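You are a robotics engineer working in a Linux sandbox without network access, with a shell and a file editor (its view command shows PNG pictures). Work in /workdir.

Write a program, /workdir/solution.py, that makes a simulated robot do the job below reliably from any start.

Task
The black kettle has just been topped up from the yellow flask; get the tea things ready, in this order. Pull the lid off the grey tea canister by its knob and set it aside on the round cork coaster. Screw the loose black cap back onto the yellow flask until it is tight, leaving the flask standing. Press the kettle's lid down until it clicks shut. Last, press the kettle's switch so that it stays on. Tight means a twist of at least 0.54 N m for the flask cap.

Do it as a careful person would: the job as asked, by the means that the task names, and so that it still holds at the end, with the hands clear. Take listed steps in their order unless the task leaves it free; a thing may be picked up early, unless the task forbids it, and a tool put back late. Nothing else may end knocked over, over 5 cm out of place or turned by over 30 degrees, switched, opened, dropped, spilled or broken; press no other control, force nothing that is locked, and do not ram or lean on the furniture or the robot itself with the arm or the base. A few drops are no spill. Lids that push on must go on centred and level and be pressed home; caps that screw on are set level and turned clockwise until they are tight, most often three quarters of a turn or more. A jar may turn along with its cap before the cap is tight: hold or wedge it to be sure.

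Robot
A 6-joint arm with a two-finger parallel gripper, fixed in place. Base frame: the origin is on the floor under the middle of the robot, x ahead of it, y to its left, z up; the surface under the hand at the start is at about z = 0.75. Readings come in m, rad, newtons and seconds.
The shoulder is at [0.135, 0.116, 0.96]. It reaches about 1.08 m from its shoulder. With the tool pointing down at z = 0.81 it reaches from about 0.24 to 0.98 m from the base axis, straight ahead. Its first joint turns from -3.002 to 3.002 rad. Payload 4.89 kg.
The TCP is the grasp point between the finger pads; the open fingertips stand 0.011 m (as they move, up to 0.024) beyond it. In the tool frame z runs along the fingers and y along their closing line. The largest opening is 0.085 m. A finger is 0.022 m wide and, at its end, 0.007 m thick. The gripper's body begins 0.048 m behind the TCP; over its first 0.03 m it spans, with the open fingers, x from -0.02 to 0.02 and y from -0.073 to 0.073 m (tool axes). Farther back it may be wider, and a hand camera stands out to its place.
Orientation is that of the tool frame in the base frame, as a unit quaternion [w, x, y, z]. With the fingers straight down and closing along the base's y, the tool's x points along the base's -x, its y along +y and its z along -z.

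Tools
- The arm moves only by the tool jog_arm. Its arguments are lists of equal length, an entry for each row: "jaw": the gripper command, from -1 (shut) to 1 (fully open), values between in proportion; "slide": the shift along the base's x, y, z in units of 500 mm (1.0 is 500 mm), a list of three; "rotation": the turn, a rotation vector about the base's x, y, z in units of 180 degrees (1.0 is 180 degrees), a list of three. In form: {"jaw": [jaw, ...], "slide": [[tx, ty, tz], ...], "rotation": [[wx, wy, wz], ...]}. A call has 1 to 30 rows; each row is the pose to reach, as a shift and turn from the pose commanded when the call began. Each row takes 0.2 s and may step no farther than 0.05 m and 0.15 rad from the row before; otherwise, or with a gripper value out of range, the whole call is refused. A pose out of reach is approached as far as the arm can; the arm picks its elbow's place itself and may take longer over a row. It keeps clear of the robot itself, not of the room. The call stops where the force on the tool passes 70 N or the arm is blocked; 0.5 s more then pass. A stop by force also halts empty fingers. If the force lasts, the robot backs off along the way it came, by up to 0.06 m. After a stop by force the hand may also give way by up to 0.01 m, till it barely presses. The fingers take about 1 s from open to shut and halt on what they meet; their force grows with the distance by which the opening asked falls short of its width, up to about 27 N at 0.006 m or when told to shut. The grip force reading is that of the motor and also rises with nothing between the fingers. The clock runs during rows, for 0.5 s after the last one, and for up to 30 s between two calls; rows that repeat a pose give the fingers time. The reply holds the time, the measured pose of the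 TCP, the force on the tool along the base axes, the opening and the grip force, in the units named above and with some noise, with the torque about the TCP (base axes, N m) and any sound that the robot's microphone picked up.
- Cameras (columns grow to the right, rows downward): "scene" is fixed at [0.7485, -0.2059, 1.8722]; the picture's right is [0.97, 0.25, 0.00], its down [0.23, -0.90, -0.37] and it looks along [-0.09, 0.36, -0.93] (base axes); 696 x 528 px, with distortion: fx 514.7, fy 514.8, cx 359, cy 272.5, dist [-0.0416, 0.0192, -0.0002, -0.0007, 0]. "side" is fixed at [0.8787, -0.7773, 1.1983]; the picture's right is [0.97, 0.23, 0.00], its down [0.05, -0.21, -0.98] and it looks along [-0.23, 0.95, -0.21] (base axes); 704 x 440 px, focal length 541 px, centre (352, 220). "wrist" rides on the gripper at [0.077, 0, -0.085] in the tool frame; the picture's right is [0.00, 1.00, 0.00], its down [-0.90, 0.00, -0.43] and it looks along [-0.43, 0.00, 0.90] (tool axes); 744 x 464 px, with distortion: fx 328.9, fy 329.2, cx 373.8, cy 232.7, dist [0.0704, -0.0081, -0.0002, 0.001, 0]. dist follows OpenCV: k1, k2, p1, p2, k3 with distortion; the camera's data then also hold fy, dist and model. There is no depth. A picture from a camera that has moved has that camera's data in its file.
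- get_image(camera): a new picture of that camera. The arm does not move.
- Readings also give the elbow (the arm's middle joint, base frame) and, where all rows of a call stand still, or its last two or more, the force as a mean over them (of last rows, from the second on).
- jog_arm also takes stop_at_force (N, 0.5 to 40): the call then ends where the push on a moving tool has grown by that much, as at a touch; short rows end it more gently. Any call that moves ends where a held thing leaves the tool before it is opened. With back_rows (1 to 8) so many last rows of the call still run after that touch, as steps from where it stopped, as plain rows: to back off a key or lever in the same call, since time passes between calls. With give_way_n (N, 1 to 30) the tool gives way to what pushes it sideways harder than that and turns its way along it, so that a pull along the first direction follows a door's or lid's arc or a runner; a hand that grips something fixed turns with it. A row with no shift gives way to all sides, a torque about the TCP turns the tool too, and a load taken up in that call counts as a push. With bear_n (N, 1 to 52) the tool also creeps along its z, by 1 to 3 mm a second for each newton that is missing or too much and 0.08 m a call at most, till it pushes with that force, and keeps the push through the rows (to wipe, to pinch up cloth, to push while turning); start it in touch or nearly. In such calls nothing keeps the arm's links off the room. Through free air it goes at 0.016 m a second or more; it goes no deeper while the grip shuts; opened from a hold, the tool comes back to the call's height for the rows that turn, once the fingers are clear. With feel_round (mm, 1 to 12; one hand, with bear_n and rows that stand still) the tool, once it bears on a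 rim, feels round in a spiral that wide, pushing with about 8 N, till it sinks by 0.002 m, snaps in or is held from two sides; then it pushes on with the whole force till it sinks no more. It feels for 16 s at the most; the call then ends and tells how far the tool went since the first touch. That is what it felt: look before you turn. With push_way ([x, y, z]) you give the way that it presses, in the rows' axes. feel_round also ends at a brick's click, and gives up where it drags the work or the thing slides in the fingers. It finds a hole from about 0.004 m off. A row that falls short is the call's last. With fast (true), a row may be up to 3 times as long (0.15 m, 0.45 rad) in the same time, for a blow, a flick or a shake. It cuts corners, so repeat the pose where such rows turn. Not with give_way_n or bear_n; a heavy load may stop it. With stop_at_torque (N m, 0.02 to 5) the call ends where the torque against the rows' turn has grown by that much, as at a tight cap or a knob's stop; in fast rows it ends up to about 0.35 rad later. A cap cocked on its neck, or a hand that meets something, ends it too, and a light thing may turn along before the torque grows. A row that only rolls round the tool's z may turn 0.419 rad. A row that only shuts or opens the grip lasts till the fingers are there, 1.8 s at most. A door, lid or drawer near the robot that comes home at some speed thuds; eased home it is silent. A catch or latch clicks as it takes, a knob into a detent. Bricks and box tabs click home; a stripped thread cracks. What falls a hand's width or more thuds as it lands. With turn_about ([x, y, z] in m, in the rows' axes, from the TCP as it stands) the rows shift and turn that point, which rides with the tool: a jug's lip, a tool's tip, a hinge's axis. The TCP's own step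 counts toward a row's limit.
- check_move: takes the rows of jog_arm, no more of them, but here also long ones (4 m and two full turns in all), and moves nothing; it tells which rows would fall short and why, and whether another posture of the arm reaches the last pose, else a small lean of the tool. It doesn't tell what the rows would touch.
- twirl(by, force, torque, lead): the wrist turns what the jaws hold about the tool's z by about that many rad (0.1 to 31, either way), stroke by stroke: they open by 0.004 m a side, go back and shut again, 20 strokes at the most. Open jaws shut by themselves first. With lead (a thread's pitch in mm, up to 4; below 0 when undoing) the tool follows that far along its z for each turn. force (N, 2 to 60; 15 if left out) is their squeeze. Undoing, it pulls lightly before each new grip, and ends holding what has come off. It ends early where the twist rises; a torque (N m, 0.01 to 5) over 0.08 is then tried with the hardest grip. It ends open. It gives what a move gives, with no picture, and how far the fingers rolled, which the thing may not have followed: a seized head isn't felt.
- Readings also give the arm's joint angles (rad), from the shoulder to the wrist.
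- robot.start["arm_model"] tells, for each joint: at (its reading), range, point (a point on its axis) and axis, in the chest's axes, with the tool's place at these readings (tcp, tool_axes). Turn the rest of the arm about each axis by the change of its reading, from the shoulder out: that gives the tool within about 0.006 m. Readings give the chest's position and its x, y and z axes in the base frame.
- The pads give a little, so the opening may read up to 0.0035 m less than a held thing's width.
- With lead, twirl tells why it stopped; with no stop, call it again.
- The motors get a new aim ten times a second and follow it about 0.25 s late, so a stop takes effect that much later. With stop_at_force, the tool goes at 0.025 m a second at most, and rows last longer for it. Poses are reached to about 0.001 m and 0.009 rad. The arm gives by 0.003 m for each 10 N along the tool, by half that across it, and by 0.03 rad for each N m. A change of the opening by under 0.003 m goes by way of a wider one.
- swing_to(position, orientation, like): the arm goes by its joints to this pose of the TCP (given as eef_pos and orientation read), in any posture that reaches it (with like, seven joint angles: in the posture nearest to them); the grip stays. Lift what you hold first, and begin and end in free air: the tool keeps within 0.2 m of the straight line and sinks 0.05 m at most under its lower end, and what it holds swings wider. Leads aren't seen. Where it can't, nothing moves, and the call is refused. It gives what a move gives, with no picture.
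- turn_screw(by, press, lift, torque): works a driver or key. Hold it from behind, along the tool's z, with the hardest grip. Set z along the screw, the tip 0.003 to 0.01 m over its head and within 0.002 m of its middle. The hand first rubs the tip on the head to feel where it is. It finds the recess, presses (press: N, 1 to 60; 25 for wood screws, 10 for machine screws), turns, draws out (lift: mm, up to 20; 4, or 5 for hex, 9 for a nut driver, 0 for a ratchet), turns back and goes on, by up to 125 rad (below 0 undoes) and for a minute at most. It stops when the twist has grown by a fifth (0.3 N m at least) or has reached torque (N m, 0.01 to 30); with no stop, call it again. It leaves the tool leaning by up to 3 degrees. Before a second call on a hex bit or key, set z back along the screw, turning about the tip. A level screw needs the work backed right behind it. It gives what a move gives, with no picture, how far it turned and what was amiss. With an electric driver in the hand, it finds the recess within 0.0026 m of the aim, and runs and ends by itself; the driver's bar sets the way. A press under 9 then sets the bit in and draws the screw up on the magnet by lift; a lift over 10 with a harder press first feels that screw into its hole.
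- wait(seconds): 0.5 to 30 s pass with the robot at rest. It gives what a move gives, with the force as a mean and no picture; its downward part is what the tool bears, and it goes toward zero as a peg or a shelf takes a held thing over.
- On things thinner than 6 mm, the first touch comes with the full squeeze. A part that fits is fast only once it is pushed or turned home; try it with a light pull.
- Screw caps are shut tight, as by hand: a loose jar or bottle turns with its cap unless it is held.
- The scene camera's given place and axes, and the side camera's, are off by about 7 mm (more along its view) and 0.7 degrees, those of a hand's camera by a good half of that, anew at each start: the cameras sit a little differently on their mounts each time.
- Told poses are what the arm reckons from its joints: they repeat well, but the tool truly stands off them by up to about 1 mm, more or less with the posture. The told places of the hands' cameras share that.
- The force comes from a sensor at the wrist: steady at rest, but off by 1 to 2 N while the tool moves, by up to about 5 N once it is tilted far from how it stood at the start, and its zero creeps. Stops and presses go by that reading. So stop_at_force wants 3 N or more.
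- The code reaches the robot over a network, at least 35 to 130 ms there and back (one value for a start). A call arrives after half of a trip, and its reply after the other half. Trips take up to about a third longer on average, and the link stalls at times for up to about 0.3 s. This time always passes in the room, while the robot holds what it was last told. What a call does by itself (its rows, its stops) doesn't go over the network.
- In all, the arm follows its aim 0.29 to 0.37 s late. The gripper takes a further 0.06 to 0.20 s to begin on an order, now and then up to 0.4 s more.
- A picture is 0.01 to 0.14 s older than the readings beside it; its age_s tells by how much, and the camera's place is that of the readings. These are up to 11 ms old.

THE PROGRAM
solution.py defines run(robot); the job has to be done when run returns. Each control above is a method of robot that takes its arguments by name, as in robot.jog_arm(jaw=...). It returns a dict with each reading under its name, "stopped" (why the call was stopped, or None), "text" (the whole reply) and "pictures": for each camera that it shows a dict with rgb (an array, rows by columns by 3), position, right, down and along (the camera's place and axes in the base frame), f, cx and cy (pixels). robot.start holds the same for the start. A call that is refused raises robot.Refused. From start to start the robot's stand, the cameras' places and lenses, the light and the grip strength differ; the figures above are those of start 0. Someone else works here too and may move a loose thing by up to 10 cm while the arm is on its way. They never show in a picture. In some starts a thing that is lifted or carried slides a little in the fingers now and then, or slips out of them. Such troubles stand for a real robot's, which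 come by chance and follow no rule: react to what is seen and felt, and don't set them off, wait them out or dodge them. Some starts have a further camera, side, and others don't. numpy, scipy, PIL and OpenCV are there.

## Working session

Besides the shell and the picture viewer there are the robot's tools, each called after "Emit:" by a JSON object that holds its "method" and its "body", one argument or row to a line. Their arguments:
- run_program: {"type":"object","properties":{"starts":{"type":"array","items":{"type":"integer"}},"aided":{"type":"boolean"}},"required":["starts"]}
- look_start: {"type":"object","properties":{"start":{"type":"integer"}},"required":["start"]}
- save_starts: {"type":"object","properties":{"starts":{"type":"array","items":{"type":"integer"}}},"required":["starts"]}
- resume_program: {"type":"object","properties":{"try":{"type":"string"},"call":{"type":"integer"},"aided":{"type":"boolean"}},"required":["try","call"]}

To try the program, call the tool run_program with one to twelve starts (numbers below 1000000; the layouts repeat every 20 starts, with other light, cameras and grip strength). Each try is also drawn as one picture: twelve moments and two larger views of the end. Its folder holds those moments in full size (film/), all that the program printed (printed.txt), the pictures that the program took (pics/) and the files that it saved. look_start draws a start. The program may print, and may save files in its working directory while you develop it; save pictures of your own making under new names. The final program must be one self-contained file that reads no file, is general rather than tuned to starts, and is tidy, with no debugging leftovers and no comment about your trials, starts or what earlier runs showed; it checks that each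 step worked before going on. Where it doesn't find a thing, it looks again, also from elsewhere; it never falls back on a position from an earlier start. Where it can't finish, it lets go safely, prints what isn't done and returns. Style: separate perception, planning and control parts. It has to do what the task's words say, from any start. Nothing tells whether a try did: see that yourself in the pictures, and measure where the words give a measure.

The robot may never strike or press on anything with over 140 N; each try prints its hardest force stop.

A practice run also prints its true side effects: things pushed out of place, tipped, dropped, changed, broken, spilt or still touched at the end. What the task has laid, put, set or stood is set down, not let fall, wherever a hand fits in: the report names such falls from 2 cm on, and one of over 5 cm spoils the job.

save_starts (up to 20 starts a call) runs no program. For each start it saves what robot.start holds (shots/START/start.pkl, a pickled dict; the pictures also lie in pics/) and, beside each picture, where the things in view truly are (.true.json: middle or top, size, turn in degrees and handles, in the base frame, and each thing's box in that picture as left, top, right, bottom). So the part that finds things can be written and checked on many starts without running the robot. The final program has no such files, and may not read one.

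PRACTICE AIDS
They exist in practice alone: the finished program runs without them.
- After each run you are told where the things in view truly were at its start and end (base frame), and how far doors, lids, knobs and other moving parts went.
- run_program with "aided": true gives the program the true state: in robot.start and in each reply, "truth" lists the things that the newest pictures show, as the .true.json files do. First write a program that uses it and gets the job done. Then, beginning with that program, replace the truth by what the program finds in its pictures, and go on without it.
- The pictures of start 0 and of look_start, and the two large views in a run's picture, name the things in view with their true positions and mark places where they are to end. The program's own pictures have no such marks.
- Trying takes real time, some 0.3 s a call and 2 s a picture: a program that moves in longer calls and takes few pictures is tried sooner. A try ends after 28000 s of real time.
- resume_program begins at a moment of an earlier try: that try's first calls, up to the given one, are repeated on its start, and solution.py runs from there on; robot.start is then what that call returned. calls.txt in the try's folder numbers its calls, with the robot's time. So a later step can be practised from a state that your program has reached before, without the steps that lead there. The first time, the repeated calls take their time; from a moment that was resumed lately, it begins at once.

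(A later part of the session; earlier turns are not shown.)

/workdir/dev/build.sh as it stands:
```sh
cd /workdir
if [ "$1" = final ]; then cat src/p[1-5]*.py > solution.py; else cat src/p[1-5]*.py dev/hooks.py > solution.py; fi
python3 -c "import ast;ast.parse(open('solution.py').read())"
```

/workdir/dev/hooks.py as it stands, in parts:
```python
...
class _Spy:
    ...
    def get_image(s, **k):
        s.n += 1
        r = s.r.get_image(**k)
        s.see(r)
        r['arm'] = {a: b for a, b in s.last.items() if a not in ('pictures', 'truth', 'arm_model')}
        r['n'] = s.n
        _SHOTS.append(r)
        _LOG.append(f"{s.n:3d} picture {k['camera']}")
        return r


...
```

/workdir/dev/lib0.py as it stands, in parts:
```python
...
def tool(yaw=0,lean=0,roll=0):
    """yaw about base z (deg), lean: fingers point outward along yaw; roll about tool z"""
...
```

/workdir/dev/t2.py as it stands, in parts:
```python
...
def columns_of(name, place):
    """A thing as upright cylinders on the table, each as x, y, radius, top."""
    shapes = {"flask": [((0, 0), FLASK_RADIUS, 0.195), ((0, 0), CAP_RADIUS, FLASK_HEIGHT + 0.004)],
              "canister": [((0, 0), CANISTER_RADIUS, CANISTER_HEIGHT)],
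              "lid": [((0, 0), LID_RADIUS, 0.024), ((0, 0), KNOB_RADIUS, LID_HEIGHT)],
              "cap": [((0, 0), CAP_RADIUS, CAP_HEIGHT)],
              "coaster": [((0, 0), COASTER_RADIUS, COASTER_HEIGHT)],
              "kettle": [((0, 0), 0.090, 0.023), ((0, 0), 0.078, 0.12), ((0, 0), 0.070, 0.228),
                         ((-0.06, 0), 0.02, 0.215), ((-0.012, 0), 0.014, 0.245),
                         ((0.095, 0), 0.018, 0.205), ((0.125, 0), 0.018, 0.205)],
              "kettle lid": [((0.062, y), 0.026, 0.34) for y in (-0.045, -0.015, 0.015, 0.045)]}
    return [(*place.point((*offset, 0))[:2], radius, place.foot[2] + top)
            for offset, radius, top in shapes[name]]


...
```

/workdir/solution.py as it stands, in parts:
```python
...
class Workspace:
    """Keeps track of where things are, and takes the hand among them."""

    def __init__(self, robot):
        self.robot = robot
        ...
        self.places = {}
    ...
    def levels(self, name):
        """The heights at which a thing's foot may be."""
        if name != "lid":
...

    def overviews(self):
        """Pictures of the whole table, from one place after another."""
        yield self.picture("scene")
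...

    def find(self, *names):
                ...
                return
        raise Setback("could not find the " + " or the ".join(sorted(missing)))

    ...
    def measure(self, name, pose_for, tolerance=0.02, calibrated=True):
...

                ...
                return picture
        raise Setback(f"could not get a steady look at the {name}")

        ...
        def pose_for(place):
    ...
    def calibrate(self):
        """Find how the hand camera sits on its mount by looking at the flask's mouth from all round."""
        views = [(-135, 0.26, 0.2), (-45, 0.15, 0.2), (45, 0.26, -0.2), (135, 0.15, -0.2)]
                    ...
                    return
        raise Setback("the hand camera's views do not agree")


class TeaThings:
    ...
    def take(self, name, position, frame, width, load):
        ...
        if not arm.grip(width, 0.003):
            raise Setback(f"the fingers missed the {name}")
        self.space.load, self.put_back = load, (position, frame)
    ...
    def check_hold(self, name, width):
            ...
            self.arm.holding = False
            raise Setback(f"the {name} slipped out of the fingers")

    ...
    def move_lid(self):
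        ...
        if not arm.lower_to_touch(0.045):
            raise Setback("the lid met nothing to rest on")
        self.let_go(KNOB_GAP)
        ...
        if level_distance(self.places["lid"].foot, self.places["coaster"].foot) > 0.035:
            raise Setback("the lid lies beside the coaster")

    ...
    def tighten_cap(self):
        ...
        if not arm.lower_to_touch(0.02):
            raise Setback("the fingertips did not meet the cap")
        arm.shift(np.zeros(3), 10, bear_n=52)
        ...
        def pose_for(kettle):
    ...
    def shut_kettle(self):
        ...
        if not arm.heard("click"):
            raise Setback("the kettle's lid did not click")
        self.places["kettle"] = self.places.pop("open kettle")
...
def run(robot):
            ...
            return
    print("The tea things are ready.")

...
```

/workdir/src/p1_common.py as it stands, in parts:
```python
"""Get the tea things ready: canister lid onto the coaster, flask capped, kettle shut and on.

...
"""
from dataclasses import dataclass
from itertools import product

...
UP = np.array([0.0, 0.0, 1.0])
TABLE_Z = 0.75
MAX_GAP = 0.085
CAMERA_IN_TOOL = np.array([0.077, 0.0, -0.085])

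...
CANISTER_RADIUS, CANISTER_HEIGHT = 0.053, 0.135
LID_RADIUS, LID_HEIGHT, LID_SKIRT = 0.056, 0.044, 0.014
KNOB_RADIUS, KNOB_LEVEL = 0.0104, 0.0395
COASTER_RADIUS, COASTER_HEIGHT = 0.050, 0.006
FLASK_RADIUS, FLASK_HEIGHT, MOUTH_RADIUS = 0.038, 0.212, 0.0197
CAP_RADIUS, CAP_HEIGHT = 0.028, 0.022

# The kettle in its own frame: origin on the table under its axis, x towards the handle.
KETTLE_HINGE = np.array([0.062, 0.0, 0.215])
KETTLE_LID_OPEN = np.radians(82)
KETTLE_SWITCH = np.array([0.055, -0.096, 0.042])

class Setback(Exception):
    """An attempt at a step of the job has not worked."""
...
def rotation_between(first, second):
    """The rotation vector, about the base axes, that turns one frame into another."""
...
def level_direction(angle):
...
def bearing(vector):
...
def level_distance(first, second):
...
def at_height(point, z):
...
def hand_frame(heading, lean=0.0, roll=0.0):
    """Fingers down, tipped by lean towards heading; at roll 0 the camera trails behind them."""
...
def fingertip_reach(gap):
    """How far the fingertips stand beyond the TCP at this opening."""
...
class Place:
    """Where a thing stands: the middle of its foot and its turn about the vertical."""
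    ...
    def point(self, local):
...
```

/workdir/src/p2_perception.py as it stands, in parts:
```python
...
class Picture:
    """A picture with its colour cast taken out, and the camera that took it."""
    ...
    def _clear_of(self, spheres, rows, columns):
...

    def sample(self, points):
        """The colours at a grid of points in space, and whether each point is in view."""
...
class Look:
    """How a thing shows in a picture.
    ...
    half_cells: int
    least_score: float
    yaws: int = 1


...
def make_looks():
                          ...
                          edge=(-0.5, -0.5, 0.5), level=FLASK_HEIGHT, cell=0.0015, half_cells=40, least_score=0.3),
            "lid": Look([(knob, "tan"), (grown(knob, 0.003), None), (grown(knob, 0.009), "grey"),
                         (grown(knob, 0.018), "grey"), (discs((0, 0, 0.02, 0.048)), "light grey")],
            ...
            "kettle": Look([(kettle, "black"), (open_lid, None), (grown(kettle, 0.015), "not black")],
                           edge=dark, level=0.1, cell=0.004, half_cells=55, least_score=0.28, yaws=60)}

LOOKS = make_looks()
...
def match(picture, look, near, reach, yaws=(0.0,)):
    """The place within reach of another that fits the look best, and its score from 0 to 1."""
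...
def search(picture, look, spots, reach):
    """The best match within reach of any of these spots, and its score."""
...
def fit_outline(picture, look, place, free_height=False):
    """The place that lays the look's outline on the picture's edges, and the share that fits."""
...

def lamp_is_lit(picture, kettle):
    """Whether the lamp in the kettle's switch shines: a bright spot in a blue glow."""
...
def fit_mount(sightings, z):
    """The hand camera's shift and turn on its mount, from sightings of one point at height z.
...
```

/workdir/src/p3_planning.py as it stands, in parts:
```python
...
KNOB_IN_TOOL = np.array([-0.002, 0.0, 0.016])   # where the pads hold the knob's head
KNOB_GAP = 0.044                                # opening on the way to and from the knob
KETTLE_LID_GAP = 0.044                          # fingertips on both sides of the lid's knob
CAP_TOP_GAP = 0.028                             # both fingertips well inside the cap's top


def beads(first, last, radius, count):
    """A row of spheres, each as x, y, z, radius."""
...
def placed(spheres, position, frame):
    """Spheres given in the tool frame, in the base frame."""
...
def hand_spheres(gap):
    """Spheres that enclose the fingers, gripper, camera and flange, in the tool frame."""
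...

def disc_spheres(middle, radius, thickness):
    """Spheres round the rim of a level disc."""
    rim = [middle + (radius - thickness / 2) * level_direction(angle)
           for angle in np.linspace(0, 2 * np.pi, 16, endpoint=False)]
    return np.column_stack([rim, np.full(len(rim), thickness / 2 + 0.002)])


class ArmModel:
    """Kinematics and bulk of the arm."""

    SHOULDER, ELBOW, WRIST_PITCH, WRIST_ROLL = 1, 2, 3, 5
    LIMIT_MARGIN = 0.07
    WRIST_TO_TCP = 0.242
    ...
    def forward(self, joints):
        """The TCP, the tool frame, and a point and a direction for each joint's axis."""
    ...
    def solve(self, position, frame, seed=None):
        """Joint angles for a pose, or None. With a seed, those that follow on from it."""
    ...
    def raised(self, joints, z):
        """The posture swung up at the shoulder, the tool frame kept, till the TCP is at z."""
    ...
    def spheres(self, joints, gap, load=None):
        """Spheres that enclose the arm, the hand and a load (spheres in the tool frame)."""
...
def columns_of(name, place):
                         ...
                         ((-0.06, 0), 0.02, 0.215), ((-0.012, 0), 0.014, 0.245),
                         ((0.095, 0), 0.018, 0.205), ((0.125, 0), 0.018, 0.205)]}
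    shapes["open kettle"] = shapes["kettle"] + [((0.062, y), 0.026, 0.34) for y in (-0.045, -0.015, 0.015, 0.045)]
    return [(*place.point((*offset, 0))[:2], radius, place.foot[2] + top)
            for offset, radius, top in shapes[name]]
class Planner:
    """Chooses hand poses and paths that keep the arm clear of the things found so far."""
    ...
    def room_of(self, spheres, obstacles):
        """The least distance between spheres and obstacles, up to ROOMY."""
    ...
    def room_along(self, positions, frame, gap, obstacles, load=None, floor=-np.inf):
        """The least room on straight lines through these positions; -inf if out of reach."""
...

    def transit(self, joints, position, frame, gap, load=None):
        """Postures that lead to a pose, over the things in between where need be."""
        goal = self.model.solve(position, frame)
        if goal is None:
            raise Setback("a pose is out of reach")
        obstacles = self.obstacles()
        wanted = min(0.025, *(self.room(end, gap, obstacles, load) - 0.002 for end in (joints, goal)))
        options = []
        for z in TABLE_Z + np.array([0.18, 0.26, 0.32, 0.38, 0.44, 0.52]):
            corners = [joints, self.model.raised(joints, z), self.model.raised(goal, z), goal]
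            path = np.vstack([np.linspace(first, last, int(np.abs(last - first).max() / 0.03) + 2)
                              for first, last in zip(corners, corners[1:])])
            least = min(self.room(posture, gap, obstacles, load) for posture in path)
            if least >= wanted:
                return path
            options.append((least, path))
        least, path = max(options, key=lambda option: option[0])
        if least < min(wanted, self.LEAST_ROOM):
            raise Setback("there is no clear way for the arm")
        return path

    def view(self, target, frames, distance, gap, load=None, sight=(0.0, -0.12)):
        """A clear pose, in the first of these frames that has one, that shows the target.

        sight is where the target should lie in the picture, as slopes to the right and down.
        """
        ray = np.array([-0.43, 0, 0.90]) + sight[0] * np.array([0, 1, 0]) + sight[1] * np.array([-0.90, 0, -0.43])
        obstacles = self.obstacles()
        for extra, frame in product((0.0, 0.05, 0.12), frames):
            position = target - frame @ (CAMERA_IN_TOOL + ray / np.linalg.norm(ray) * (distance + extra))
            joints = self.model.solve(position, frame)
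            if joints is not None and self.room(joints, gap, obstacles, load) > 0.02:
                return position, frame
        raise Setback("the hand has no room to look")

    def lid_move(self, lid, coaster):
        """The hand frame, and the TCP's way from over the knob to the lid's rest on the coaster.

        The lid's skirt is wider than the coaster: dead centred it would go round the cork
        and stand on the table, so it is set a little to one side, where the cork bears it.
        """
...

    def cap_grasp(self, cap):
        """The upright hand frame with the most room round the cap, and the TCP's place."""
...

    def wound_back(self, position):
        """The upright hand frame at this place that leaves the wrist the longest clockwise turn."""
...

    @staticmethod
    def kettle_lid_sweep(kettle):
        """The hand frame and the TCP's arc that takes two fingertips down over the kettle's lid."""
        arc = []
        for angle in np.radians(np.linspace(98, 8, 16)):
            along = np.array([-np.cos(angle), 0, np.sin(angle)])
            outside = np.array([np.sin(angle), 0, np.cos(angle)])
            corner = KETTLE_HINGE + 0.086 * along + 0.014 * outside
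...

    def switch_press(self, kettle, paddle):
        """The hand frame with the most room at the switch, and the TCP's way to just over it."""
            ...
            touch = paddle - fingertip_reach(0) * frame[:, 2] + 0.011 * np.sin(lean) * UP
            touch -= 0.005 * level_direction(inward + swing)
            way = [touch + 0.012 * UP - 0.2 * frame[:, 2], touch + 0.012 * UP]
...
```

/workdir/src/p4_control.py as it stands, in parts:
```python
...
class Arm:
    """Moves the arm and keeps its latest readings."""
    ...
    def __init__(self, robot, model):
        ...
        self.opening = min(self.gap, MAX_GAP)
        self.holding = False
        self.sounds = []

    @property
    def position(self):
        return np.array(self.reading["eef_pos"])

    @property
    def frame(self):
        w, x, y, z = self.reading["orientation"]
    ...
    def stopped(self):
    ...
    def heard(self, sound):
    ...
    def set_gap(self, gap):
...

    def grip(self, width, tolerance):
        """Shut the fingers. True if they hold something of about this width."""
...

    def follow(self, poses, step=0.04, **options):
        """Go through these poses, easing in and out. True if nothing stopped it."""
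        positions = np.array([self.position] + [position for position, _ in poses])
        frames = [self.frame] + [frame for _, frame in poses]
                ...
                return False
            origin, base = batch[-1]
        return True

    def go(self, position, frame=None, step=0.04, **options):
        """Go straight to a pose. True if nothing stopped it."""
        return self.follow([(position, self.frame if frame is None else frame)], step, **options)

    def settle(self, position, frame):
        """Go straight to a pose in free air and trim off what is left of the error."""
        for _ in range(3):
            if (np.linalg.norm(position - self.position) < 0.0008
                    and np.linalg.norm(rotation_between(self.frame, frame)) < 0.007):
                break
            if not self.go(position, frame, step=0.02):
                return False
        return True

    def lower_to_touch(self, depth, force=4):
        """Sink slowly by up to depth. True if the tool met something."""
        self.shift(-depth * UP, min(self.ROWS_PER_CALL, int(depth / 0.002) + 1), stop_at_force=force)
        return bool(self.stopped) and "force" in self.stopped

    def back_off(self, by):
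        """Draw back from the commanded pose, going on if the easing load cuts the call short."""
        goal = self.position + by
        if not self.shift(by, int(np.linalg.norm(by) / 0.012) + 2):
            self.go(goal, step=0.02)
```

```bash
cd /workdir; python3 - <<'E'
s=open('src/p1_common.py').read()
s=s.replace('''TABLE_Z = 0.75
''','''TABLE_Z = 0.75
SAFE_Z = TABLE_Z + 0.26         # a TCP this high clears everything but the kettle's open lid
''')
s=s.replace('''CAP_RADIUS, CAP_HEIGHT = 0.028, 0.022
''','''CAP_RADIUS, CAP_HEIGHT = 0.028, 0.022
CAP_SEAT, CAP_HOME = 0.196, 0.193       # the cap's foot on the flask: laid on, and screwed down
''')
s=s.replace('''KETTLE_SWITCH = np''','''KETTLE_LID_TOP = 0.221
KETTLE_SWITCH = np''')
s=s.replace("from dataclasses import dataclass\n","from copy import copy\nfrom dataclasses import dataclass\n")
open('src/p1_common.py','w').write(s)

s=open('src/p2_perception.py').read()
s=s.replace('''    def sample(self, points):''','''    def behind(self, hiders):
        """The same picture with more spheres in the way."""
        picture = copy(self)
        picture.pixels = self.pixels.copy()
        picture.pixels[..., 3] *= self._clear_of(hiders, *self.pixels.shape[:2])
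        return picture

    def sample(self, points):''')
s=s.replace('''    least_score: float
''','''    least_score: float
    least_share: float = 0.7
''')
s=s.replace("least_score=0.28, yaws=60","least_score=0.3, least_share=0.4,\n                           yaws=60")
s=s.replace('''            "lid": Look(''','''            "capped flask": Look([(cap + [0, 0, CAP_HOME, 0], "dark grey"), (shoulder, "yellow")],
                                 edge=(-0.5, -0.5, 0.5), level=FLASK_HEIGHT, cell=0.0015, half_cells=40,
                                 least_score=0.3, least_share=0.6),
            "lid": Look(''')
s=s.replace('''def lamp_is_lit(''','''def locate(picture, look, spots, free_height=False):
    """Measure a thing that lies within 0.12 m of one of these spots. None if it does not show well."""
    score, place = search(picture, look, spots, 0.12)
    if score < look.least_score:
        return None
    place, share = fit_outline(picture, look, place, free_height)
    return place if share > look.least_share else None


def lamp_is_lit(''')
open('src/p2_perception.py','w').write(s)

s=open('src/p3_planning.py').read()
s=s.replace('''    shapes["open kettle"] = shapes["kettle"] + [((0.062, y), 0.026, 0.34) for y in (-0.045, -0.015, 0.015, 0.045)]
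''','''    shapes["capped flask"] = shapes["flask"]
''')
s=s.replace('''(0.125, 0), 0.018, 0.205)]}''','''(0.125, 0), 0.018, 0.205)],
              "open kettle lid": [((0.062, y), 0.026, 0.34) for y in (-0.045, -0.015, 0.015, 0.045)]}''')
a=s.index('def disc_spheres'); b=s.index('class ArmModel')
s=s[:a]+'''def disc_spheres(middle, radius, thickness):
    """Spheres that fill a level disc."""
    angles, rim = np.linspace(0, 2 * np.pi, 20, endpoint=False), radius - thickness / 2
    centres = [middle + share * rim * level_direction(angle) for share, angle in product((0.2, 0.6, 1.0), angles)]
    return np.column_stack([centres, np.full(len(centres), thickness / 2 + 0.002)])


def lid_spheres(foot):
    return disc_spheres(foot + 0.012 * UP, LID_RADIUS, 0.024)


'''+s[b:]
a=s.index('    def transit('); b=s.index('    def cap_grasp')
s=s[:a]+'''    def transit(self, joints, position, frame, gap, load=None):
        """Poses that lead up from a posture, over the things in between and down to a pose."""
        obstacles, goal = self.obstacles(), self.model.solve(position, frame)
        if goal is None:
            raise Setback("a pose is out of reach")
        room_here, room_there = (self.room(end, gap, obstacles, load) for end in (joints, goal))
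        if room_there < -0.005:
            raise Setback("something stands where the hand has to go")
        wanted = min(0.025, room_here - 0.002, room_there - 0.002)
        options = []
        for z in SAFE_Z + np.array([0.0, 0.06, 0.12, 0.18, 0.26]):
            corners = [joints, self.model.raised(joints, z), self.model.raised(goal, z), goal]
            path = np.vstack([np.linspace(first, last, int(np.abs(last - first).max() / 0.03) + 2)
                              for first, last in zip(corners, corners[1:])])
            options.append((min(self.room(posture, gap, obstacles, load) for posture in path), path))
            if options[-1][0] >= wanted:
                break
        least, path = max(options, key=lambda option: option[0])
        if least < min(wanted, self.LEAST_ROOM):
            raise Setback("there is no clear way for the arm")
        return [self.model.forward(posture)[:2] for posture in path[1:-1]] + [(position, frame)]

    def view(self, target, stances, distance, aside, gap):
        """A clear pose at a safe height that shows the target from at least this distance.

        It is taken in the first of the stances (the hand's lean and roll, in degrees) that
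        has one. aside is the slope by which the target lies to the right in the picture.
        """
        ray = np.array([-0.32, aside, 0.95]) / np.hypot(1, aside)
        obstacles = self.obstacles()
        for extra, stance in product((0.0, 0.06, 0.14), stances):
            frame = hand_frame(bearing(target), *np.radians(stance))
            position = target - frame @ (CAMERA_IN_TOOL + distance * ray)
            position -= frame @ ray * (extra + max(SAFE_Z - position[2], 0) / -(frame @ ray)[2])
            joints = self.model.solve(position, frame)
            if joints is not None and self.room(joints, gap, obstacles) > 0.02:
                return position, frame
        raise Setback("the hand has no room to look")

    @staticmethod
    def lid_way(lid, rest, frame):
        """The TCP's way from its grip on the knob to where the lid's foot is at rest."""
        carry_z = max(lid.foot[2] + LID_SKIRT, rest[2]) + 0.018
        feet = [lid.foot, at_height(lid.foot, carry_z),
                at_height(rest, carry_z) - 0.012 * level_direction(bearing(rest)),
                at_height(rest, min(carry_z, rest[2] + 0.08)), rest]
        return [foot + KNOB_LEVEL * UP - frame @ KNOB_IN_TOOL for foot in feet]

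    def lid_move(self, lid, coaster):
        """The hand frame that can take the lid to the coaster, and where its foot is to rest.

        The lid's skirt is wider than the coaster: dead centred it would go round the cork
        and stand on the table, so it is set a little to one side, where the cork bears it.
        """
        obstacles, hand = self.obstacles(without=("lid", "coaster")), hand_spheres(KNOB_GAP)
        outward = bearing(coaster.foot)
        options = []
        for lean, swing in product(np.radians(np.arange(22, 52, 2)), np.radians(np.arange(-54, 55, 3))):
            frame = hand_frame(outward + swing, lean, np.pi)
            for shift, side in product((0.012, 0.018, 0.026), np.radians([0, 50, -50, 100, -100])):
                rest = coaster.foot - shift * level_direction(outward + side) + COASTER_HEIGHT * UP
                penalty = 0.004 * lean + 0.001 * abs(swing) + 0.0002 * abs(side) + 0.7 * shift
                lowest = rest + (KNOB_LEVEL - 0.003) * UP - frame @ KNOB_IN_TOOL
                room = self.room_of(placed(hand, lowest, frame), obstacles)
                options.append((min(room, 0.015) - penalty, penalty, frame, rest))
        best, best_score = None, -np.inf
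        for hope, penalty, frame, rest in sorted(options, key=lambda option: -option[0]):
            if hope <= best_score or hope + penalty < -0.003:
                continue
            way = self.lid_way(lid, rest, frame)
            backwards = [way[-1] - 0.003 * UP, *way[-2::-1], way[0] + HOVER * UP]
            floor = max(best_score + penalty, -0.003)
            room = self.room_along(backwards, frame, KNOB_GAP, obstacles, floor=floor)
            if room > floor:
                best, best_score = (frame, rest), min(room, 0.015) - penalty
        if best is None:
            raise Setback("the hand has no room to take the lid to the coaster")
        return best

'''+s[b:]
s=s.replace('''CAP_TOP_GAP = 0.028                             # both fingertips well inside the cap's top
''','''CAP_TOP_GAP = 0.028                             # both fingertips well inside the cap's top
CAP_BELOW_TCP = 0.0245                          # the held cap's foot, with the fingertips just above it
HOVER = 0.055                                   # height over a grasp from which the last look is taken
''')
a=s.index('    def cap_grasp'); b=s.index('    def wound_back')
s=s[:a]+'''    def cap_frame(self, cap):
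        """The upright hand frame with the most room round the cap, the wrist rather wound back."""
        obstacles, hand = self.obstacles(without=("cap", "coaster")), hand_spheres(MAX_GAP)
        position = cap.foot + CAP_BELOW_TCP * UP
        options = []
        for roll in np.radians(np.arange(-160, 171, 10)):
            frame = hand_frame(bearing(position), 0, roll)
            room = self.room_along([position, at_height(position, SAFE_Z)], frame, MAX_GAP, obstacles)
            hand_room = self.room_of(placed(hand, position, frame), obstacles)
            options.append((room + hand_room - 0.001 * roll, room, frame))
        _, room, frame = max(options, key=lambda option: option[0])
        if room < self.LEAST_ROOM:
            raise Setback("the hand has no room to take the cap")
        return frame

'''+s[b:]
s=s.replace("touch -= 0.005 * level_direction(inward + swing)","touch -= 0.008 * level_direction(inward + swing)")
s=s.replace("    def switch_press(self, kettle, paddle):","    def switch_press(self, kettle):")
s=s.replace('''        obstacles = self.obstacles()
        inward = bearing''','''        obstacles, paddle = self.obstacles(), kettle.point(KETTLE_SWITCH)
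        inward = bearing''')
s=s.replace('''    @staticmethod
    def kettle_lid_sweep''','''    @staticmethod
    def kettle_view(kettle):
        """A pose over the kettle's open lid from which the switch shows against the table."""
        return kettle.point([0.02, -0.12, 0.44]), hand_frame(kettle.yaw)

    @staticmethod
    def kettle_lid_sweep''')
open('src/p3_planning.py','w').write(s)

s=open('src/p4_control.py').read()
s=s.replace("        self.holding = False\n        self.sounds","        self.sounds")
a=s.index('    def grip('); b=s.index('    def follow(')
s=s[:a]+'''    def grip(self):
        self.opening = 0.0
        self.shift(np.zeros(3), 2)

    def holds(self, width):
        return self.opening == 0 and abs(self.gap - width) < 0.004

'''+s[b:]
a=s.index('    def follow('); b=s.index('        positions = np.array([self.position]')
s=s[:a]+'''    def follow(self, poses, step=0.04, **options):
        """Go through these poses, easing in and out. True if the last one was reached."""
'''+s[b:]
a=s.index('''            origin, base = batch[-1]''')
s=s[:a]+'''            origin, base = batch[-1]
        return self.is_at(*poses[-1], tolerance=0.008)

    def is_at(self, position, frame, tolerance):
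        return (np.linalg.norm(position - self.position) < tolerance
                and np.linalg.norm(rotation_between(self.frame, frame)) < 10 * tolerance)

    def reach(self, poses, step=0.04, **options):
        """Go through poses that ought to be free."""
        if not self.follow(poses, step, **options):
            raise Setback(f"the arm {self.stopped.split(';')[0] if self.stopped else 'fell short'}")

    def settle(self, position, frame):
        """Go straight to a pose in free air and trim off what is left of the error."""
        for _ in range(3):
            if not self.is_at(position, frame, tolerance=0.0008):
                self.reach([(position, frame)], step=0.02)

    def lower_to_touch(self, depth, force=4):
        """Sink slowly by up to depth. True if the tool met something."""
        self.shift(-depth * UP, min(self.ROWS_PER_CALL, int(depth / 0.002) + 1), stop_at_force=force)
        return bool(self.stopped) and "force" in self.stopped

    def back_off(self, by):
        """Draw back from the commanded pose, going on if the easing load cuts the call short."""
        goal, frame = self.position + by, self.frame
        if not self.shift(by, min(self.ROWS_PER_CALL, int(np.linalg.norm(by) / 0.015) + 2)):
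            self.reach([(goal, frame)], step=0.02)


'''
s=s.replace('''    @property
    def push(self):
        """The upward force on the tool."""
        return self.reading["contact_force"][2]

''','')
open('src/p4_control.py','w').write(s)
E
cat > src/p5_task.py <<'E'
# ======================================================================================
# The job
# ======================================================================================

LID_ON_CANISTER = TABLE_Z + CANISTER_HEIGHT - LID_SKIRT
LID_SET_DOWN = TABLE_Z + COASTER_HEIGHT / 2
TIGHT_TWIST = 0.54              # N m
TRIES = 5


def is_set_down(lid):
    return lid.foot[2] < TABLE_Z + CANISTER_HEIGHT / 2


class Workspace:
    """Keeps track of where things are, and takes the hand among them."""

    FROM_ABOVE = [(25, 165), (25, -165), (35, 165), (45, 165), (25, 120), (0, 0)]

    def __init__(self, robot):
        self.robot = robot
        self.model = ArmModel(robot.start)
        self.arm = Arm(robot, self.model)
        self.places = {}
        self.planner = Planner(self.model, self.places)
        self.mount = None

    def travel(self, position, frame, load=None):
        """Go to a pose by a clear way, feeling for the unexpected on the last way down."""
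        poses = self.planner.transit(self.arm.joints, position, frame, self.arm.gap, load)
        high = max((i for i, (spot, _) in enumerate(poses) if spot[2] > SAFE_Z - 0.005), default=0) + 1
        self.arm.reach(poses[:high])
        if poses[high:]:
            self.arm.reach(poses[high:], step=0.012, stop_at_force=10)

    def picture(self, camera):
        data = self.robot.get_image(camera=camera)["pictures"][camera]
        mount = self.mount if camera == "wrist" and self.mount is not None else np.zeros(6)
        return Picture(data, self.model.spheres(self.arm.joints, self.arm.gap), mount)

    def levels(self, name):
        """The heights at which a thing's foot may be."""
        if name != "lid":
            return [TABLE_Z]
        return [LID_ON_CANISTER, LID_SET_DOWN] if "lid" in self.places else [LID_ON_CANISTER]

    def overviews(self):
        """Pictures of the whole table, from one place after another."""
        yield self.picture("scene")
        for heading in (-0.7, 0.3):
            self.travel(0.45 * level_direction(heading) + (TABLE_Z + 0.5) * UP, hand_frame(heading))
            yield self.picture("scene")
        for heading, (distance, lean, roll) in product((0.3, -0.2), ((0.55, 0, 0), (0.8, 0.4, 2.7))):
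            self.travel(distance * level_direction(heading) + (TABLE_Z + 0.47) * UP, hand_frame(heading, lean, roll))
            yield self.picture("wrist")

    def find(self, *names):
        """Find roughly where things are, anywhere within the arm's reach."""
        missing = set(names)
        zone = [spot for spot in product(np.arange(0.40, 1.2, 0.15), np.arange(-0.45, 0.5, 0.15))
                if np.hypot(*spot) < 1.17]
        for picture in self.overviews():
            for name in sorted(missing):
                spots = [at_height(spot, z) for spot, z in product(zone, self.levels(name))]
                score, place = search(picture, LOOKS[name], spots, 0.08)
                if score > LOOKS[name].least_score:
                    self.places[name] = place
                    missing.remove(name)
            if not missing:
                return
        raise Setback("could not find the " + " or the ".join(sorted(missing)))

    def sight(self, name, picture):
        """Measure a thing near its last known place in a hand camera's picture. True if it shows."""
        look, levels = LOOKS[name], self.levels(name)
        if name == "coaster":
            picture = picture.behind(lid_spheres(self.places["lid"].foot))
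        place = locate(picture, look, [at_height(self.places[name].foot, z) for z in levels],
                       free_height=name == "lid" or self.mount is None)
        if place is None:
            return False
        if name == "lid":
            for z in levels:
                if abs(place.foot[2] - z) < 0.011:
                    place, _ = fit_outline(picture, look, Place(at_height(place.foot, z)))
            if not is_set_down(place):
                self.places["canister"] = Place(at_height(place.foot, TABLE_Z))
        self.places[name] = place
        return True

    def measure(self, name, pose_for, load=None):
        """Look at a thing from the safe pose that suits its place, and follow it if it has moved.

        Gives the picture in which it stood where expected.
        """
        for _ in range(TRIES):
            expected = self.places[name]
            self.travel(*pose_for(expected), load)
            picture = self.picture("wrist")
            if not self.sight(name, picture):
                self.find(name)
            elif level_distance(self.places[name].foot, expected.foot) < 0.04:
                return picture
        raise Setback(f"could not get a steady look at the {name}")

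    def inspect(self, name, stances=FROM_ABOVE, distance=0.2, aside=0.0):
        return self.measure(name, lambda place: self.planner.view(
            place.foot + LOOKS[name].level * UP, stances, distance, aside, self.arm.gap))

    def confirm(self, name, position, frame):
        """Take a last close look at a thing that is about to be gripped."""
        expected = self.places[name]
        self.travel(position, frame)
        picture = self.picture("wrist")
        if not self.sight(name, picture) or np.linalg.norm(self.places[name].foot - expected.foot) > 0.012:
            raise Setback(f"the {name} is no longer where it was")
        return picture

    def calibrate(self):
        """Find how the hand camera sits on its mount by looking at the flask's mouth from all round."""
        views = [(-135, 0.26, 0.2), (-45, 0.15, 0.2), (45, 0.26, -0.2), (135, 0.15, -0.2)]
        sightings = {}
        for roll, distance, aside in views + views[-2::-1] + views[1:]:
            picture = self.inspect("flask", [(0, roll), (20, roll)], distance, aside)
            sightings[roll] = picture, self.places["flask"].foot + FLASK_HEIGHT * UP
            if len(sightings) == len(views):
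                mount, mouth, error = fit_mount(sightings.values(), TABLE_Z + FLASK_HEIGHT)
                if error < 0.0015:
                    self.mount, self.places["flask"] = mount, Place(at_height(mouth, TABLE_Z))
                    return
        raise Setback("the hand camera's views do not agree")


@dataclass
class Grasp:
    """A thing in the hand: its width, its bulk in the tool frame, and the pose it was taken in."""
    width: float
    load: np.ndarray
    position: np.ndarray
    frame: np.ndarray


class TeaThings:
    """The steps of the job. Each can be tried again from wherever a setback has left things."""

    def __init__(self, robot):
        self.space = Workspace(robot)
        self.arm, self.planner, self.places = self.space.arm, self.space.planner, self.space.places
        self.grasp = None

    def steps(self):
        return [("finding the things", self.get_bearings),
                ("setting the canister's lid on the coaster", self.move_lid),
                ("screwing the cap onto the flask", self.screw_on_cap),
                ("tightening the cap", self.tighten_cap),
                ("shutting the kettle's lid", self.shut_kettle),
                ("switching the kettle on", self.switch_on)]

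    def get_bearings(self):
        self.space.find("flask", "cap", "lid", "coaster", "kettle")
        self.places["canister"] = Place(at_height(self.places["lid"].foot, TABLE_Z))
        self.places["open kettle lid"] = self.places["kettle"]
        self.space.calibrate()

    # Taking hold and letting go

    def take(self, name, grasp):
        """Come down on a thing, grip it and ease it up."""
        arm = self.arm
        arm.settle(at_height(grasp.position, arm.position[2]), grasp.frame)
        arm.reach([(grasp.position, grasp.frame)], step=0.005, stop_at_force=5)
        arm.settle(grasp.position, grasp.frame)
        arm.grip()
        if not arm.holds(grasp.width):
            raise Setback(f"the fingers missed the {name}")
        self.grasp = grasp
        arm.shift(0.012 * UP, 6)
        self.check_hold(name)

    def check_hold(self, name):
        if not self.arm.holds(self.grasp.width):
            raise Setback(f"the {name} slipped out of the fingers")

    def let_go(self):
        self.grasp = None
        self.arm.set_gap(min(self.arm.gap + 0.023, MAX_GAP))

    def withdraw(self):
        """Put back what the hand holds, and leave it empty at a safe height."""
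        arm, grasp = self.arm, self.grasp
        if grasp is not None and arm.holds(grasp.width):
            self.space.travel(grasp.position + 0.03 * UP, grasp.frame, grasp.load)
            arm.lower_to_touch(0.04)
        self.let_go()
        if arm.position[2] < SAFE_Z:
            arm.back_off(min(SAFE_Z - arm.position[2], 0.1) * UP)

    # The canister's lid

    def move_lid(self):
        if not self.lid_is_on_coaster():
            self.carry_lid()
            if not self.lid_is_on_coaster():
                raise Setback("the lid lies beside the coaster")

    def lid_is_on_coaster(self):
        picture = self.space.inspect("lid")
        lid = self.places["lid"]
        if is_set_down(lid) and level_distance(lid.foot, self.places["coaster"].foot) < LID_RADIUS:
            self.space.sight("coaster", picture)
        else:
            self.space.inspect("coaster")
        return is_set_down(lid) and level_distance(lid.foot, self.places["coaster"].foot) < 0.032

    def carry_lid(self):
        arm, space, planner = self.arm, self.space, self.planner
        coaster = self.places["coaster"]
        frame, rest = planner.lid_move(self.places["lid"], coaster)
        arm.set_gap(KNOB_GAP)
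        picture = space.confirm("lid", planner.lid_way(self.places["lid"], rest, frame)[0] + HOVER * UP, frame)
        if space.sight("coaster", picture) and level_distance(self.places["coaster"].foot, coaster.foot) > 0.008:
            raise Setback("the coaster is no longer where it was")
        way = planner.lid_way(self.places["lid"], rest, frame)
        load = lid_spheres(-KNOB_LEVEL * UP)
        load[:, :3] = KNOB_IN_TOOL + load[:, :3] @ frame
        self.take("lid", Grasp(2 * KNOB_RADIUS, load, way[0], frame))
        arm.reach([(position, frame) for position in way[1:-1]], step=0.015)
        self.check_hold("lid")
        arm.reach([(way[-1] + 0.015 * UP, frame)], step=0.006, stop_at_force=5)
        arm.settle(way[-1] + 0.015 * UP, frame)
        if not arm.lower_to_touch(0.03):
            raise Setback("the lid met nothing to rest on")
        self.let_go()
        self.places["lid"] = Place(at_height(rest, LID_SET_DOWN))
        arm.reach([(way[-2], frame), (way[-3], frame)], step=0.02)

    # The flask's cap

    def screw_on_cap(self):
        arm = self.arm
        self.fetch_cap()
        axis = self.seat_cap()
        seated_z = arm.position[2]
        turned = self.turn_till_snug(axis)
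        if seated_z - arm.position[2] < 0.001 and turned < np.pi:
            arm.shift(np.zeros(3), 30, turn=-min(turned + 0.2, 3.0), bear_n=5)
            arm.back_off(0.04 * UP)
            raise Setback("the cap binds on the neck")
        self.let_go()
        del self.places["cap"]
        self.places["capped flask"] = self.places.pop("flask")
        arm.back_off(0.04 * UP)

    def fetch_cap(self):
        space = self.space
        self.arm.set_gap(MAX_GAP)
        space.sight("flask", space.inspect("cap", space.FROM_ABOVE[1:]))
        frame = self.planner.cap_frame(self.places["cap"])
        space.confirm("cap", self.places["cap"].foot + (CAP_BELOW_TCP + HOVER) * UP, frame)
        load = disc_spheres([0, 0, CAP_BELOW_TCP - CAP_HEIGHT / 2], CAP_RADIUS, CAP_HEIGHT)
        self.take("cap", Grasp(2 * CAP_RADIUS, load, self.places["cap"].foot + CAP_BELOW_TCP * UP, frame))

    def cap_in_hand(self):
        """The held cap's foot as seen from the TCP, with the hand upright."""
        self.check_hold("cap")
        expected = -CAP_BELOW_TCP * UP
        place, share = fit_outline(self.space.picture("wrist"), LOOKS["cap"], Place(self.arm.position + expected), True)
        offset = place.foot - self.arm.position
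        if share < 0.6 or level_distance(offset, expected) > 0.005 or abs(offset[2] - expected[2]) > 0.006:
            raise Setback("the cap has slid in the fingers")
        return offset

    def seat_cap(self):
        """Lay the held cap over the flask's neck. Gives the way from the TCP to the cap's axis."""
        arm = self.arm

        def beside_mouth(flask):
            over = at_height(flask.foot, SAFE_Z + 0.012)
            frame = self.planner.wound_back(over)
            return over - 0.05 * frame[:, 0], frame

        for _ in range(3):
            self.space.measure("flask", beside_mouth, self.grasp.load)
            seat = self.places["flask"].foot + CAP_SEAT * UP
            _, frame = beside_mouth(self.places["flask"])
            arm.reach([(at_height(seat, SAFE_Z), frame)], step=0.02)
            offset = self.cap_in_hand()
            arm.settle(at_height(seat - offset, SAFE_Z - 0.008), frame)
            seated_z = (seat - offset)[2]
            if arm.lower_to_touch(arm.position[2] - seated_z + 0.008) and abs(arm.position[2] - seated_z) < 0.005:
                return at_height(offset, 0)
            arm.back_off((SAFE_Z - arm.position[2]) * UP)
            self.check_hold("cap")
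        raise Setback("the cap does not go over the neck")

    def turn_till_snug(self, axis):
        """Screw the gripped cap down, bearing on it to keep the flask still. Gives the turn made."""
        arm, turned = self.arm, 0.0
        about = {"turn_about": axis.tolist()}
        arm.shift(np.zeros(3), 4, bear_n=15)
        idle = arm.twist
        while arm.roll_left > 0.3 and arm.twist < idle + 0.15 and not arm.stopped:
            before, before_frame = arm.roll_left, arm.frame
            arm.shift(np.zeros(3), 30, turn=min(3.0, before - 0.15), bear_n=15, stop_at_torque=0.11, **about)
            turned += before - arm.roll_left
            about = {"turn_about": (arm.frame @ before_frame.T @ about["turn_about"]).tolist()}
        return turned

    def tighten_cap(self):
        """Twist the cap by its top, bearing down hard so that the table holds the flask.

        Gripped by its sides the cap would slide in the fingers under such a push.
        """
        arm = self.arm
        arm.set_gap(CAP_TOP_GAP)
        self.space.inspect("capped flask", [(25, 120), (25, -120), (0, 0)])
        top = self.places["capped flask"].foot + (CAP_HOME + CAP_HEIGHT + fingertip_reach(CAP_TOP_GAP)) * UP
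        frame = hand_frame(bearing(top))
        self.space.travel(at_height(top, SAFE_Z), frame)
        arm.settle(top + 0.012 * UP, frame)
        if not arm.lower_to_touch(0.02):
            raise Setback("the fingertips did not meet the cap")
        arm.shift(np.zeros(3), 10, bear_n=52)
        idle, twists = arm.twist, [0.0]
        while twists[-1] < TIGHT_TWIST + 0.1 and sum(twist > 0.25 for twist in twists) < 7 and len(twists) < 40:
            arm.shift(np.zeros(3), 2, turn=0.07, bear_n=52)
            twists.append(arm.twist - idle)
        screwed_down = abs(arm.position[2] - top[2]) < 0.004
        arm.back_off(0.05 * UP)
        if max(twists) < TIGHT_TWIST + 0.05:
            raise Setback(f"the cap took a twist of only {max(twists):.2f} N m")
        if not screwed_down:
            raise Setback("the cap is not down on the neck")

    # The kettle

    def look_at_kettle(self):
        picture = self.space.measure("kettle", self.planner.kettle_view)
        if "open kettle lid" in self.places:
            self.places["open kettle lid"] = self.places["kettle"]
        return picture

    def shut_kettle(self):
        arm = self.arm
        arm.set_gap(KETTLE_LID_GAP)
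        self.look_at_kettle()
        frame, arc = self.planner.kettle_lid_sweep(self.places["kettle"])
        self.space.travel(arc[0] + 0.07 * UP, frame)
        arm.follow([(position, frame) for position in arc], step=0.005, stop_at_force=12)
        touched = arm.lower_to_touch(0.035, force=12 if arm.heard("click") else 25)
        height = arm.position[2] - fingertip_reach(KETTLE_LID_GAP) - TABLE_Z
        arm.back_off(0.08 * UP)
        if not touched or abs(height - KETTLE_LID_TOP) > 0.006:
            raise Setback("the kettle's lid did not come down under the fingertips")
        if not arm.heard("click"):
            raise Setback("the kettle's lid did not click")
        del self.places["open kettle lid"]

    def switch_on(self):
        arm = self.arm
        arm.set_gap(0.0)
        if lamp_is_lit(self.look_at_kettle(), self.places["kettle"]):
            return
        frame, (high, low) = self.planner.switch_press(self.places["kettle"])
        self.space.travel(high, frame)
        if arm.follow([(low, frame)], step=0.012, stop_at_force=8):
            arm.settle(low, frame)
            arm.lower_to_touch(0.032, force=8)
            arm.back_off(low - arm.position)
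        arm.reach([(high, frame)], step=0.02)
        if not lamp_is_lit(self.look_at_kettle(), self.places["kettle"]):
            raise Setback("the lamp in the kettle's switch is not lit")


def persist(robot, job, step):
    """Try a step till it works. Gives what stood in its way if it never does, else None."""
    job.arm.sounds.clear()
    trouble = None
    for _ in range(TRIES):
        try:
            step()
            return None
        except (Setback, robot.Refused) as setback:
            trouble = setback
        try:
            job.withdraw()
        except (Setback, robot.Refused):
            continue
    return trouble


def run(robot):
    job = TeaThings(robot)
    steps = job.steps()
    for index, (_, step) in enumerate(steps):
        trouble = persist(robot, job, step)
        if trouble is not None:
            print(f"Stopped: {trouble}. Not done: " + "; ".join(title for title, _ in steps[index:]) + ".")
            return
    print("The tea things are ready.")
E
sed -i "s/_TN = {/_TN = {'capped flask': 'yellow flask', /" dev/hooks.py; sh dev/build.sh
cat > dev/brief.py <<'E'
import sys,glob,re
for d in sorted(sum((glob.glob(f'runs/{a}*') for a in sys.argv[1:]),[])):
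    L=open(d+'/log.txt').read().splitlines()
    tw=[float(re.search(r'M\[[^,]*, [^,]*, ([^\]]*)\]',l).group(1)) for l in L if re.search(r'tighten_cap n(2|10) ',l)]
    sc={}
    for l in L:
        m=re.match(r' +(search|fit) ([\d.]+) ([a-z ]+) \[',l)
        if m: k=(m.group(3),m.group(1)); sc[k]=min(sc.get(k,9),float(m.group(2)))
    z=[(m.group(1),m.group(2)) for l in L for m in [re.search(r'(\w+)/lower_to_touch n\d+ p\[[^,]*, [^,]*, ([^\]]*)\]',l)] if m]
    print(d[5:],'tw',tw,'z',*[b for a,b in z],'|',*[f"{n[:6]} {sc.get((n,'search'),0):.2f}/{sc.get((n,'fit'),0):.2f}" for n in('flask','lid','coaster','cap','capped flask','kettle')],'worst',*re.findall(r'worst ([\d.]+)','\n'.join(L)))
    for l in L:
        if '!!!' in l or 'truth' in l and not re.search('kettle (lid|switch)',l) or 'heard' in l and not re.search("heard: (pop|click)'\]",l): print('    ',l.strip()[:60] if 'heard' in l else l.strip()[:150],l[l.find("['heard"):] if 'heard' in l else '')
E
```

```text
(no output)
```

Emit:
{"method": "run_program", "body": {
  "starts": [1,3,5,7],
  "aided": true
}}

```text
start 1: the program ran to its end; ended at 317 s after 157 calls; force stops 0; side effects: none; picture: runs/015_start1/film.png
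truly, at the start (base frame, m): canister middle [0.85, -0.08, 0.817], turned -90.0 degrees; yellow flask middle [0.55, -0.08, 0.856], turned -90.0 degrees; kettle lid middle [0.535, 0.33, 1.022], turned to 82.0 degrees (shut 0.0, open 82.0); kettle switch middle [0.538, 0.233, 0.788], turned to 0.0 degrees (shut 0.0, open 14.0)
truly, at the end (base frame, m): canister middle [0.85, -0.08, 0.817], turned -90.0 degrees; yellow flask middle [0.578, -0.072, 0.856], turned 171.0 degrees; kettle lid middle [0.486, 0.33, 0.965], turned to -0.0 degrees (shut 0.0, open 82.0); kettle switch middle [0.537, 0.234, 0.779], turned to 14.0 degrees (shut 0.0, open 14.0); flask cap middle [0.578, -0.072, 0.954], turned -89.0 degrees; kettle middle [0.514, 0.33, 0.864], turned 0.0 degrees; mug middle [0.43, 0.09, 0.797], turned -70.0 degrees; kettle base plug middle [0.68, 0.488, 0.9], turned 0.0 degrees; teaspoon middle [0.55, 0.17, 0.757], turned 2.0 degrees; kettle base middle [0.482, 0.33, 0.761], turned 0.0 degrees
truly, parts that move: kettle lid turns from 0 (shut) to 82 (open) degrees: 82 at the start, -0 to 82 on the way, -0 at the end; kettle switch turns from 0 (shut) to 14 (open) degrees: 0 at the start, 0 to 14 on the way, 14 at the end; middle desk drawer slides from 0 (shut) to 290 (open) mm: 0 at the start, 0 to 0 on the way, 0 at the end; surface cleaner bottle trigger turns from 0 (shut) to 20 (open) degrees: -0 at the start, -0 to -0 on the way, -0 at the end
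setback 66 the cap took a twist of only 0.56 N m
setback 84 the cap took a twist of only 0.52 N m
setback 102 the cap took a twist of only 0.50 N m
setback 120 the cap took a twist of only 0.54 N m
The tea things are ready.
calls 157 sim 316.8 real 192

start 3: the program ran to its end; ended at 228 s after 104 calls; force stops 0; side effects: none; picture: runs/015_start3/film.png
truly, at the start (base frame, m): canister middle [0.9, -0.08, 0.817], turned -90.0 degrees; yellow flask middle [0.6, -0.08, 0.856], turned -90.0 degrees; kettle lid middle [0.585, 0.331, 1.022], turned to 82.0 degrees (shut 0.0, open 82.0); kettle switch middle [0.587, 0.233, 0.788], turned to 0.0 degrees (shut 0.0, open 14.0)
truly, at the end (base frame, m): canister middle [0.9, -0.08, 0.817], turned -90.0 degrees; yellow flask middle [0.61, -0.078, 0.856], turned -111.0 degrees; kettle lid middle [0.535, 0.331, 0.965], turned to -0.0 degrees (shut 0.0, open 82.0); kettle switch middle [0.587, 0.234, 0.779], turned to 14.0 degrees (shut 0.0, open 14.0); flask cap middle [0.61, -0.078, 0.954], turned -11.0 degrees; kettle middle [0.563, 0.33, 0.864], turned 0.0 degrees; mug middle [0.48, 0.09, 0.797], turned -70.0 degrees; kettle base plug middle [0.73, 0.488, 0.9], turned 0.0 degrees; teaspoon middle [0.6, 0.17, 0.757], turned 2.0 degrees; kettle base middle [0.532, 0.33, 0.761], turned 0.0 degrees
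truly, parts that move: kettle lid turns from 0 (shut) to 82 (open) degrees: 82 at the start, -0 to 82 on the way, -0 at the end; kettle switch turns from 0 (shut) to 14 (open) degrees: 0 at the start, 0 to 14 on the way, 14 at the end; left desk drawer slides from 0 (shut) to 290 (open) mm: 0 at the start, 0 to 0 on the way, 0 at the end
setback 66 the cap took a twist of only 0.59 N m
The tea things are ready.
calls 104 sim 228.0 real 146

start 5: the program ran to its end; ended at 204 s after 86 calls; force stops 0; side effects: none; picture: runs/015_start5/film.png
truly, at the start (base frame, m): canister middle [0.85, -0.08, 0.817], turned -90.0 degrees; yellow flask middle [0.55, -0.08, 0.856], turned -90.0 degrees; kettle lid middle [0.535, 0.33, 1.022], turned to 82.0 degrees (shut 0.0, open 82.0); kettle switch middle [0.538, 0.233, 0.788], turned to 0.0 degrees (shut 0.0, open 14.0); lid middle [0.85, -0.08, 0.893], turned -90.0 degrees; flask cap middle [0.67, -0.16, 0.761], turned -90.0 degrees
truly, at the end (base frame, m): canister middle [0.85, -0.08, 0.817], turned -90.0 degrees; yellow flask middle [0.552, -0.081, 0.856], turned -107.0 degrees; kettle lid middle [0.486, 0.33, 0.965], turned to -0.0 degrees (shut 0.0, open 82.0); kettle switch middle [0.537, 0.234, 0.779], turned to 14.0 degrees (shut 0.0, open 14.0); flask cap middle [0.552, -0.081, 0.954], turned -6.0 degrees; kettle middle [0.514, 0.33, 0.864], turned 0.0 degrees; mug middle [0.43, 0.09, 0.797], turned -70.0 degrees; kettle base plug middle [0.68, 0.488, 0.9], turned 0.0 degrees; teaspoon middle [0.55, 0.17, 0.757], turned 2.0 degrees; kettle base middle [0.482, 0.33, 0.761], turned 0.0 degrees
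truly, parts that move: kettle lid turns from 0 (shut) to 82 (open) degrees: 82 at the start, -0 to 82 on the way, -0 at the end; kettle switch turns from 0 (shut) to 14 (open) degrees: 0 at the start, 0 to 14 on the way, 14 at the end; surface cleaner bottle trigger turns from 0 (shut) to 20 (open) degrees: -0 at the start, -0 to -0 on the way, -0 at the end
The tea things are ready.
calls 86 sim 203.5 real 136

start 7: the program ran to its end; ended at 201 s after 89 calls; force stops 0; side effects: none; picture: runs/015_start7/film.png
truly, at the start (base frame, m): canister middle [0.9, -0.08, 0.817], turned -90.0 degrees; yellow flask middle [0.6, -0.08, 0.856], turned -90.0 degrees; kettle lid middle [0.585, 0.33, 1.022], turned to 82.0 degrees (shut 0.0, open 82.0); kettle switch middle [0.588, 0.233, 0.788], turned to 0.0 degrees (shut 0.0, open 14.0)
truly, at the end (base frame, m): canister middle [0.9, -0.08, 0.817], turned -90.0 degrees; yellow flask middle [0.602, -0.08, 0.856], turned -97.0 degrees; kettle lid middle [0.536, 0.33, 0.965], turned to -0.0 degrees (shut 0.0, open 82.0); kettle switch middle [0.587, 0.234, 0.779], turned to 14.0 degrees (shut 0.0, open 14.0); flask cap middle [0.602, -0.08, 0.954], turned 2.0 degrees; kettle middle [0.564, 0.33, 0.864], turned 0.0 degrees; mug middle [0.48, 0.09, 0.797], turned -70.0 degrees; kettle base plug middle [0.73, 0.488, 0.9], turned 0.0 degrees; teaspoon middle [0.6, 0.17, 0.757], turned 2.0 degrees; kettle base middle [0.532, 0.33, 0.761], turned 0.0 degrees
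truly, parts that move: kettle lid turns from 0 (shut) to 82 (open) degrees: 82 at the start, -0 to 82 on the way, -0 at the end; kettle switch turns from 0 (shut) to 14 (open) degrees: 0 at the start, 0 to 14 on the way, 14 at the end; left desk drawer slides from 0 (shut) to 290 (open) mm: 0 at the start, 0 to 0 on the way, 0 at the end; surface cleaner bottle trigger turns from 0 (shut) to 20 (open) degrees: -0 at the start, -0 to -0 on the way, -0 at the end
The tea things are ready.
calls 89 sim 200.7 real 130
```

```bash
cd /workdir; python3 dev/brief.py 015
```

```text
015_start1 tw [0.01, 0.4, 0.45, 0.44, 0.57, 0.4, 0.47, 0.41, 0.0, 0.42, 0.42, 0.52, 0.33, 0.35, 0.34, 0.4, 0.01, 0.38, 0.44, 0.45, 0.51, 0.44, 0.37, 0.25, 0.44, 0.04, 0.5, 0.58, 0.56, 0.55, 0.5, 0.32, 0.35, 0.03, 0.53, 0.63, 0.65, 0.6, 0.5, 0.53, 0.49] z 0.8109 0.9709 0.9894 0.9893 0.9895 0.9895 0.9894 0.994 0.8018 | flask 0.71/0.97 lid 0.77/1.00 coaste 0.00/1.00 cap 0.89/0.93 capped 0.79/1.00 kettle 0.42/0.51 worst 0.41
     !!!!! ('the cap took a twist of only 0.56 N m',) 
     !!!!! ('the cap took a twist of only 0.52 N m',) 
     !!!!! ('the cap took a twist of only 0.50 N m',) 
     !!!!! ('the cap took a twist of only 0.54 N m',) 
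015_start3 tw [0.02, 0.35, 0.45, 0.58, 0.48, 0.61, 0.6, 0.49, 0.02, 0.45, 0.63, 0.46, 0.51, 0.57, 0.56, 0.48] z 0.81 0.9711 0.989 0.9888 0.9933 0.8026 | flask 0.69/0.90 lid 0.72/1.00 coaste 0.00/1.00 cap 0.71/0.85 capped 0.76/1.00 kettle 0.41/0.53 worst 0.24
     !!!!! ('the cap took a twist of only 0.59 N m',) 
015_start5 tw [-0.03, 0.36, 0.37, 0.38, 0.56, 0.55, 0.53, 0.49] z 0.8108 0.9714 0.9889 0.993 0.8021 | flask 0.73/1.00 lid 0.72/0.99 coaste 0.00/1.00 cap 0.72/0.78 capped 0.77/1.00 kettle 0.42/0.50 worst 0.31
015_start7 tw [0.01, 0.35, 0.43, 0.42, 0.62, 0.61, 0.64, 0.63] z 0.8102 0.9741 0.9894 0.9953 0.803 | flask 0.71/1.00 lid 0.67/1.00 coaste 0.00/1.00 cap 0.84/0.99 capped 0.79/1.00 kettle 0.39/0.51 worst 0.28/workdir/dev/brief.py:12: SyntaxWarning: invalid escape sequence '\]'
  if '!!!' in l or 'truth' in l and not re.search('kettle (lid|switch)',l) or 'heard' in l and not re.search("heard: (pop|click)'\]",l): print('    ',l.strip()[:60] if 'heard' in l else l.strip()[:150],l[l.find("['heard"):] if 'heard' in l else '')
```

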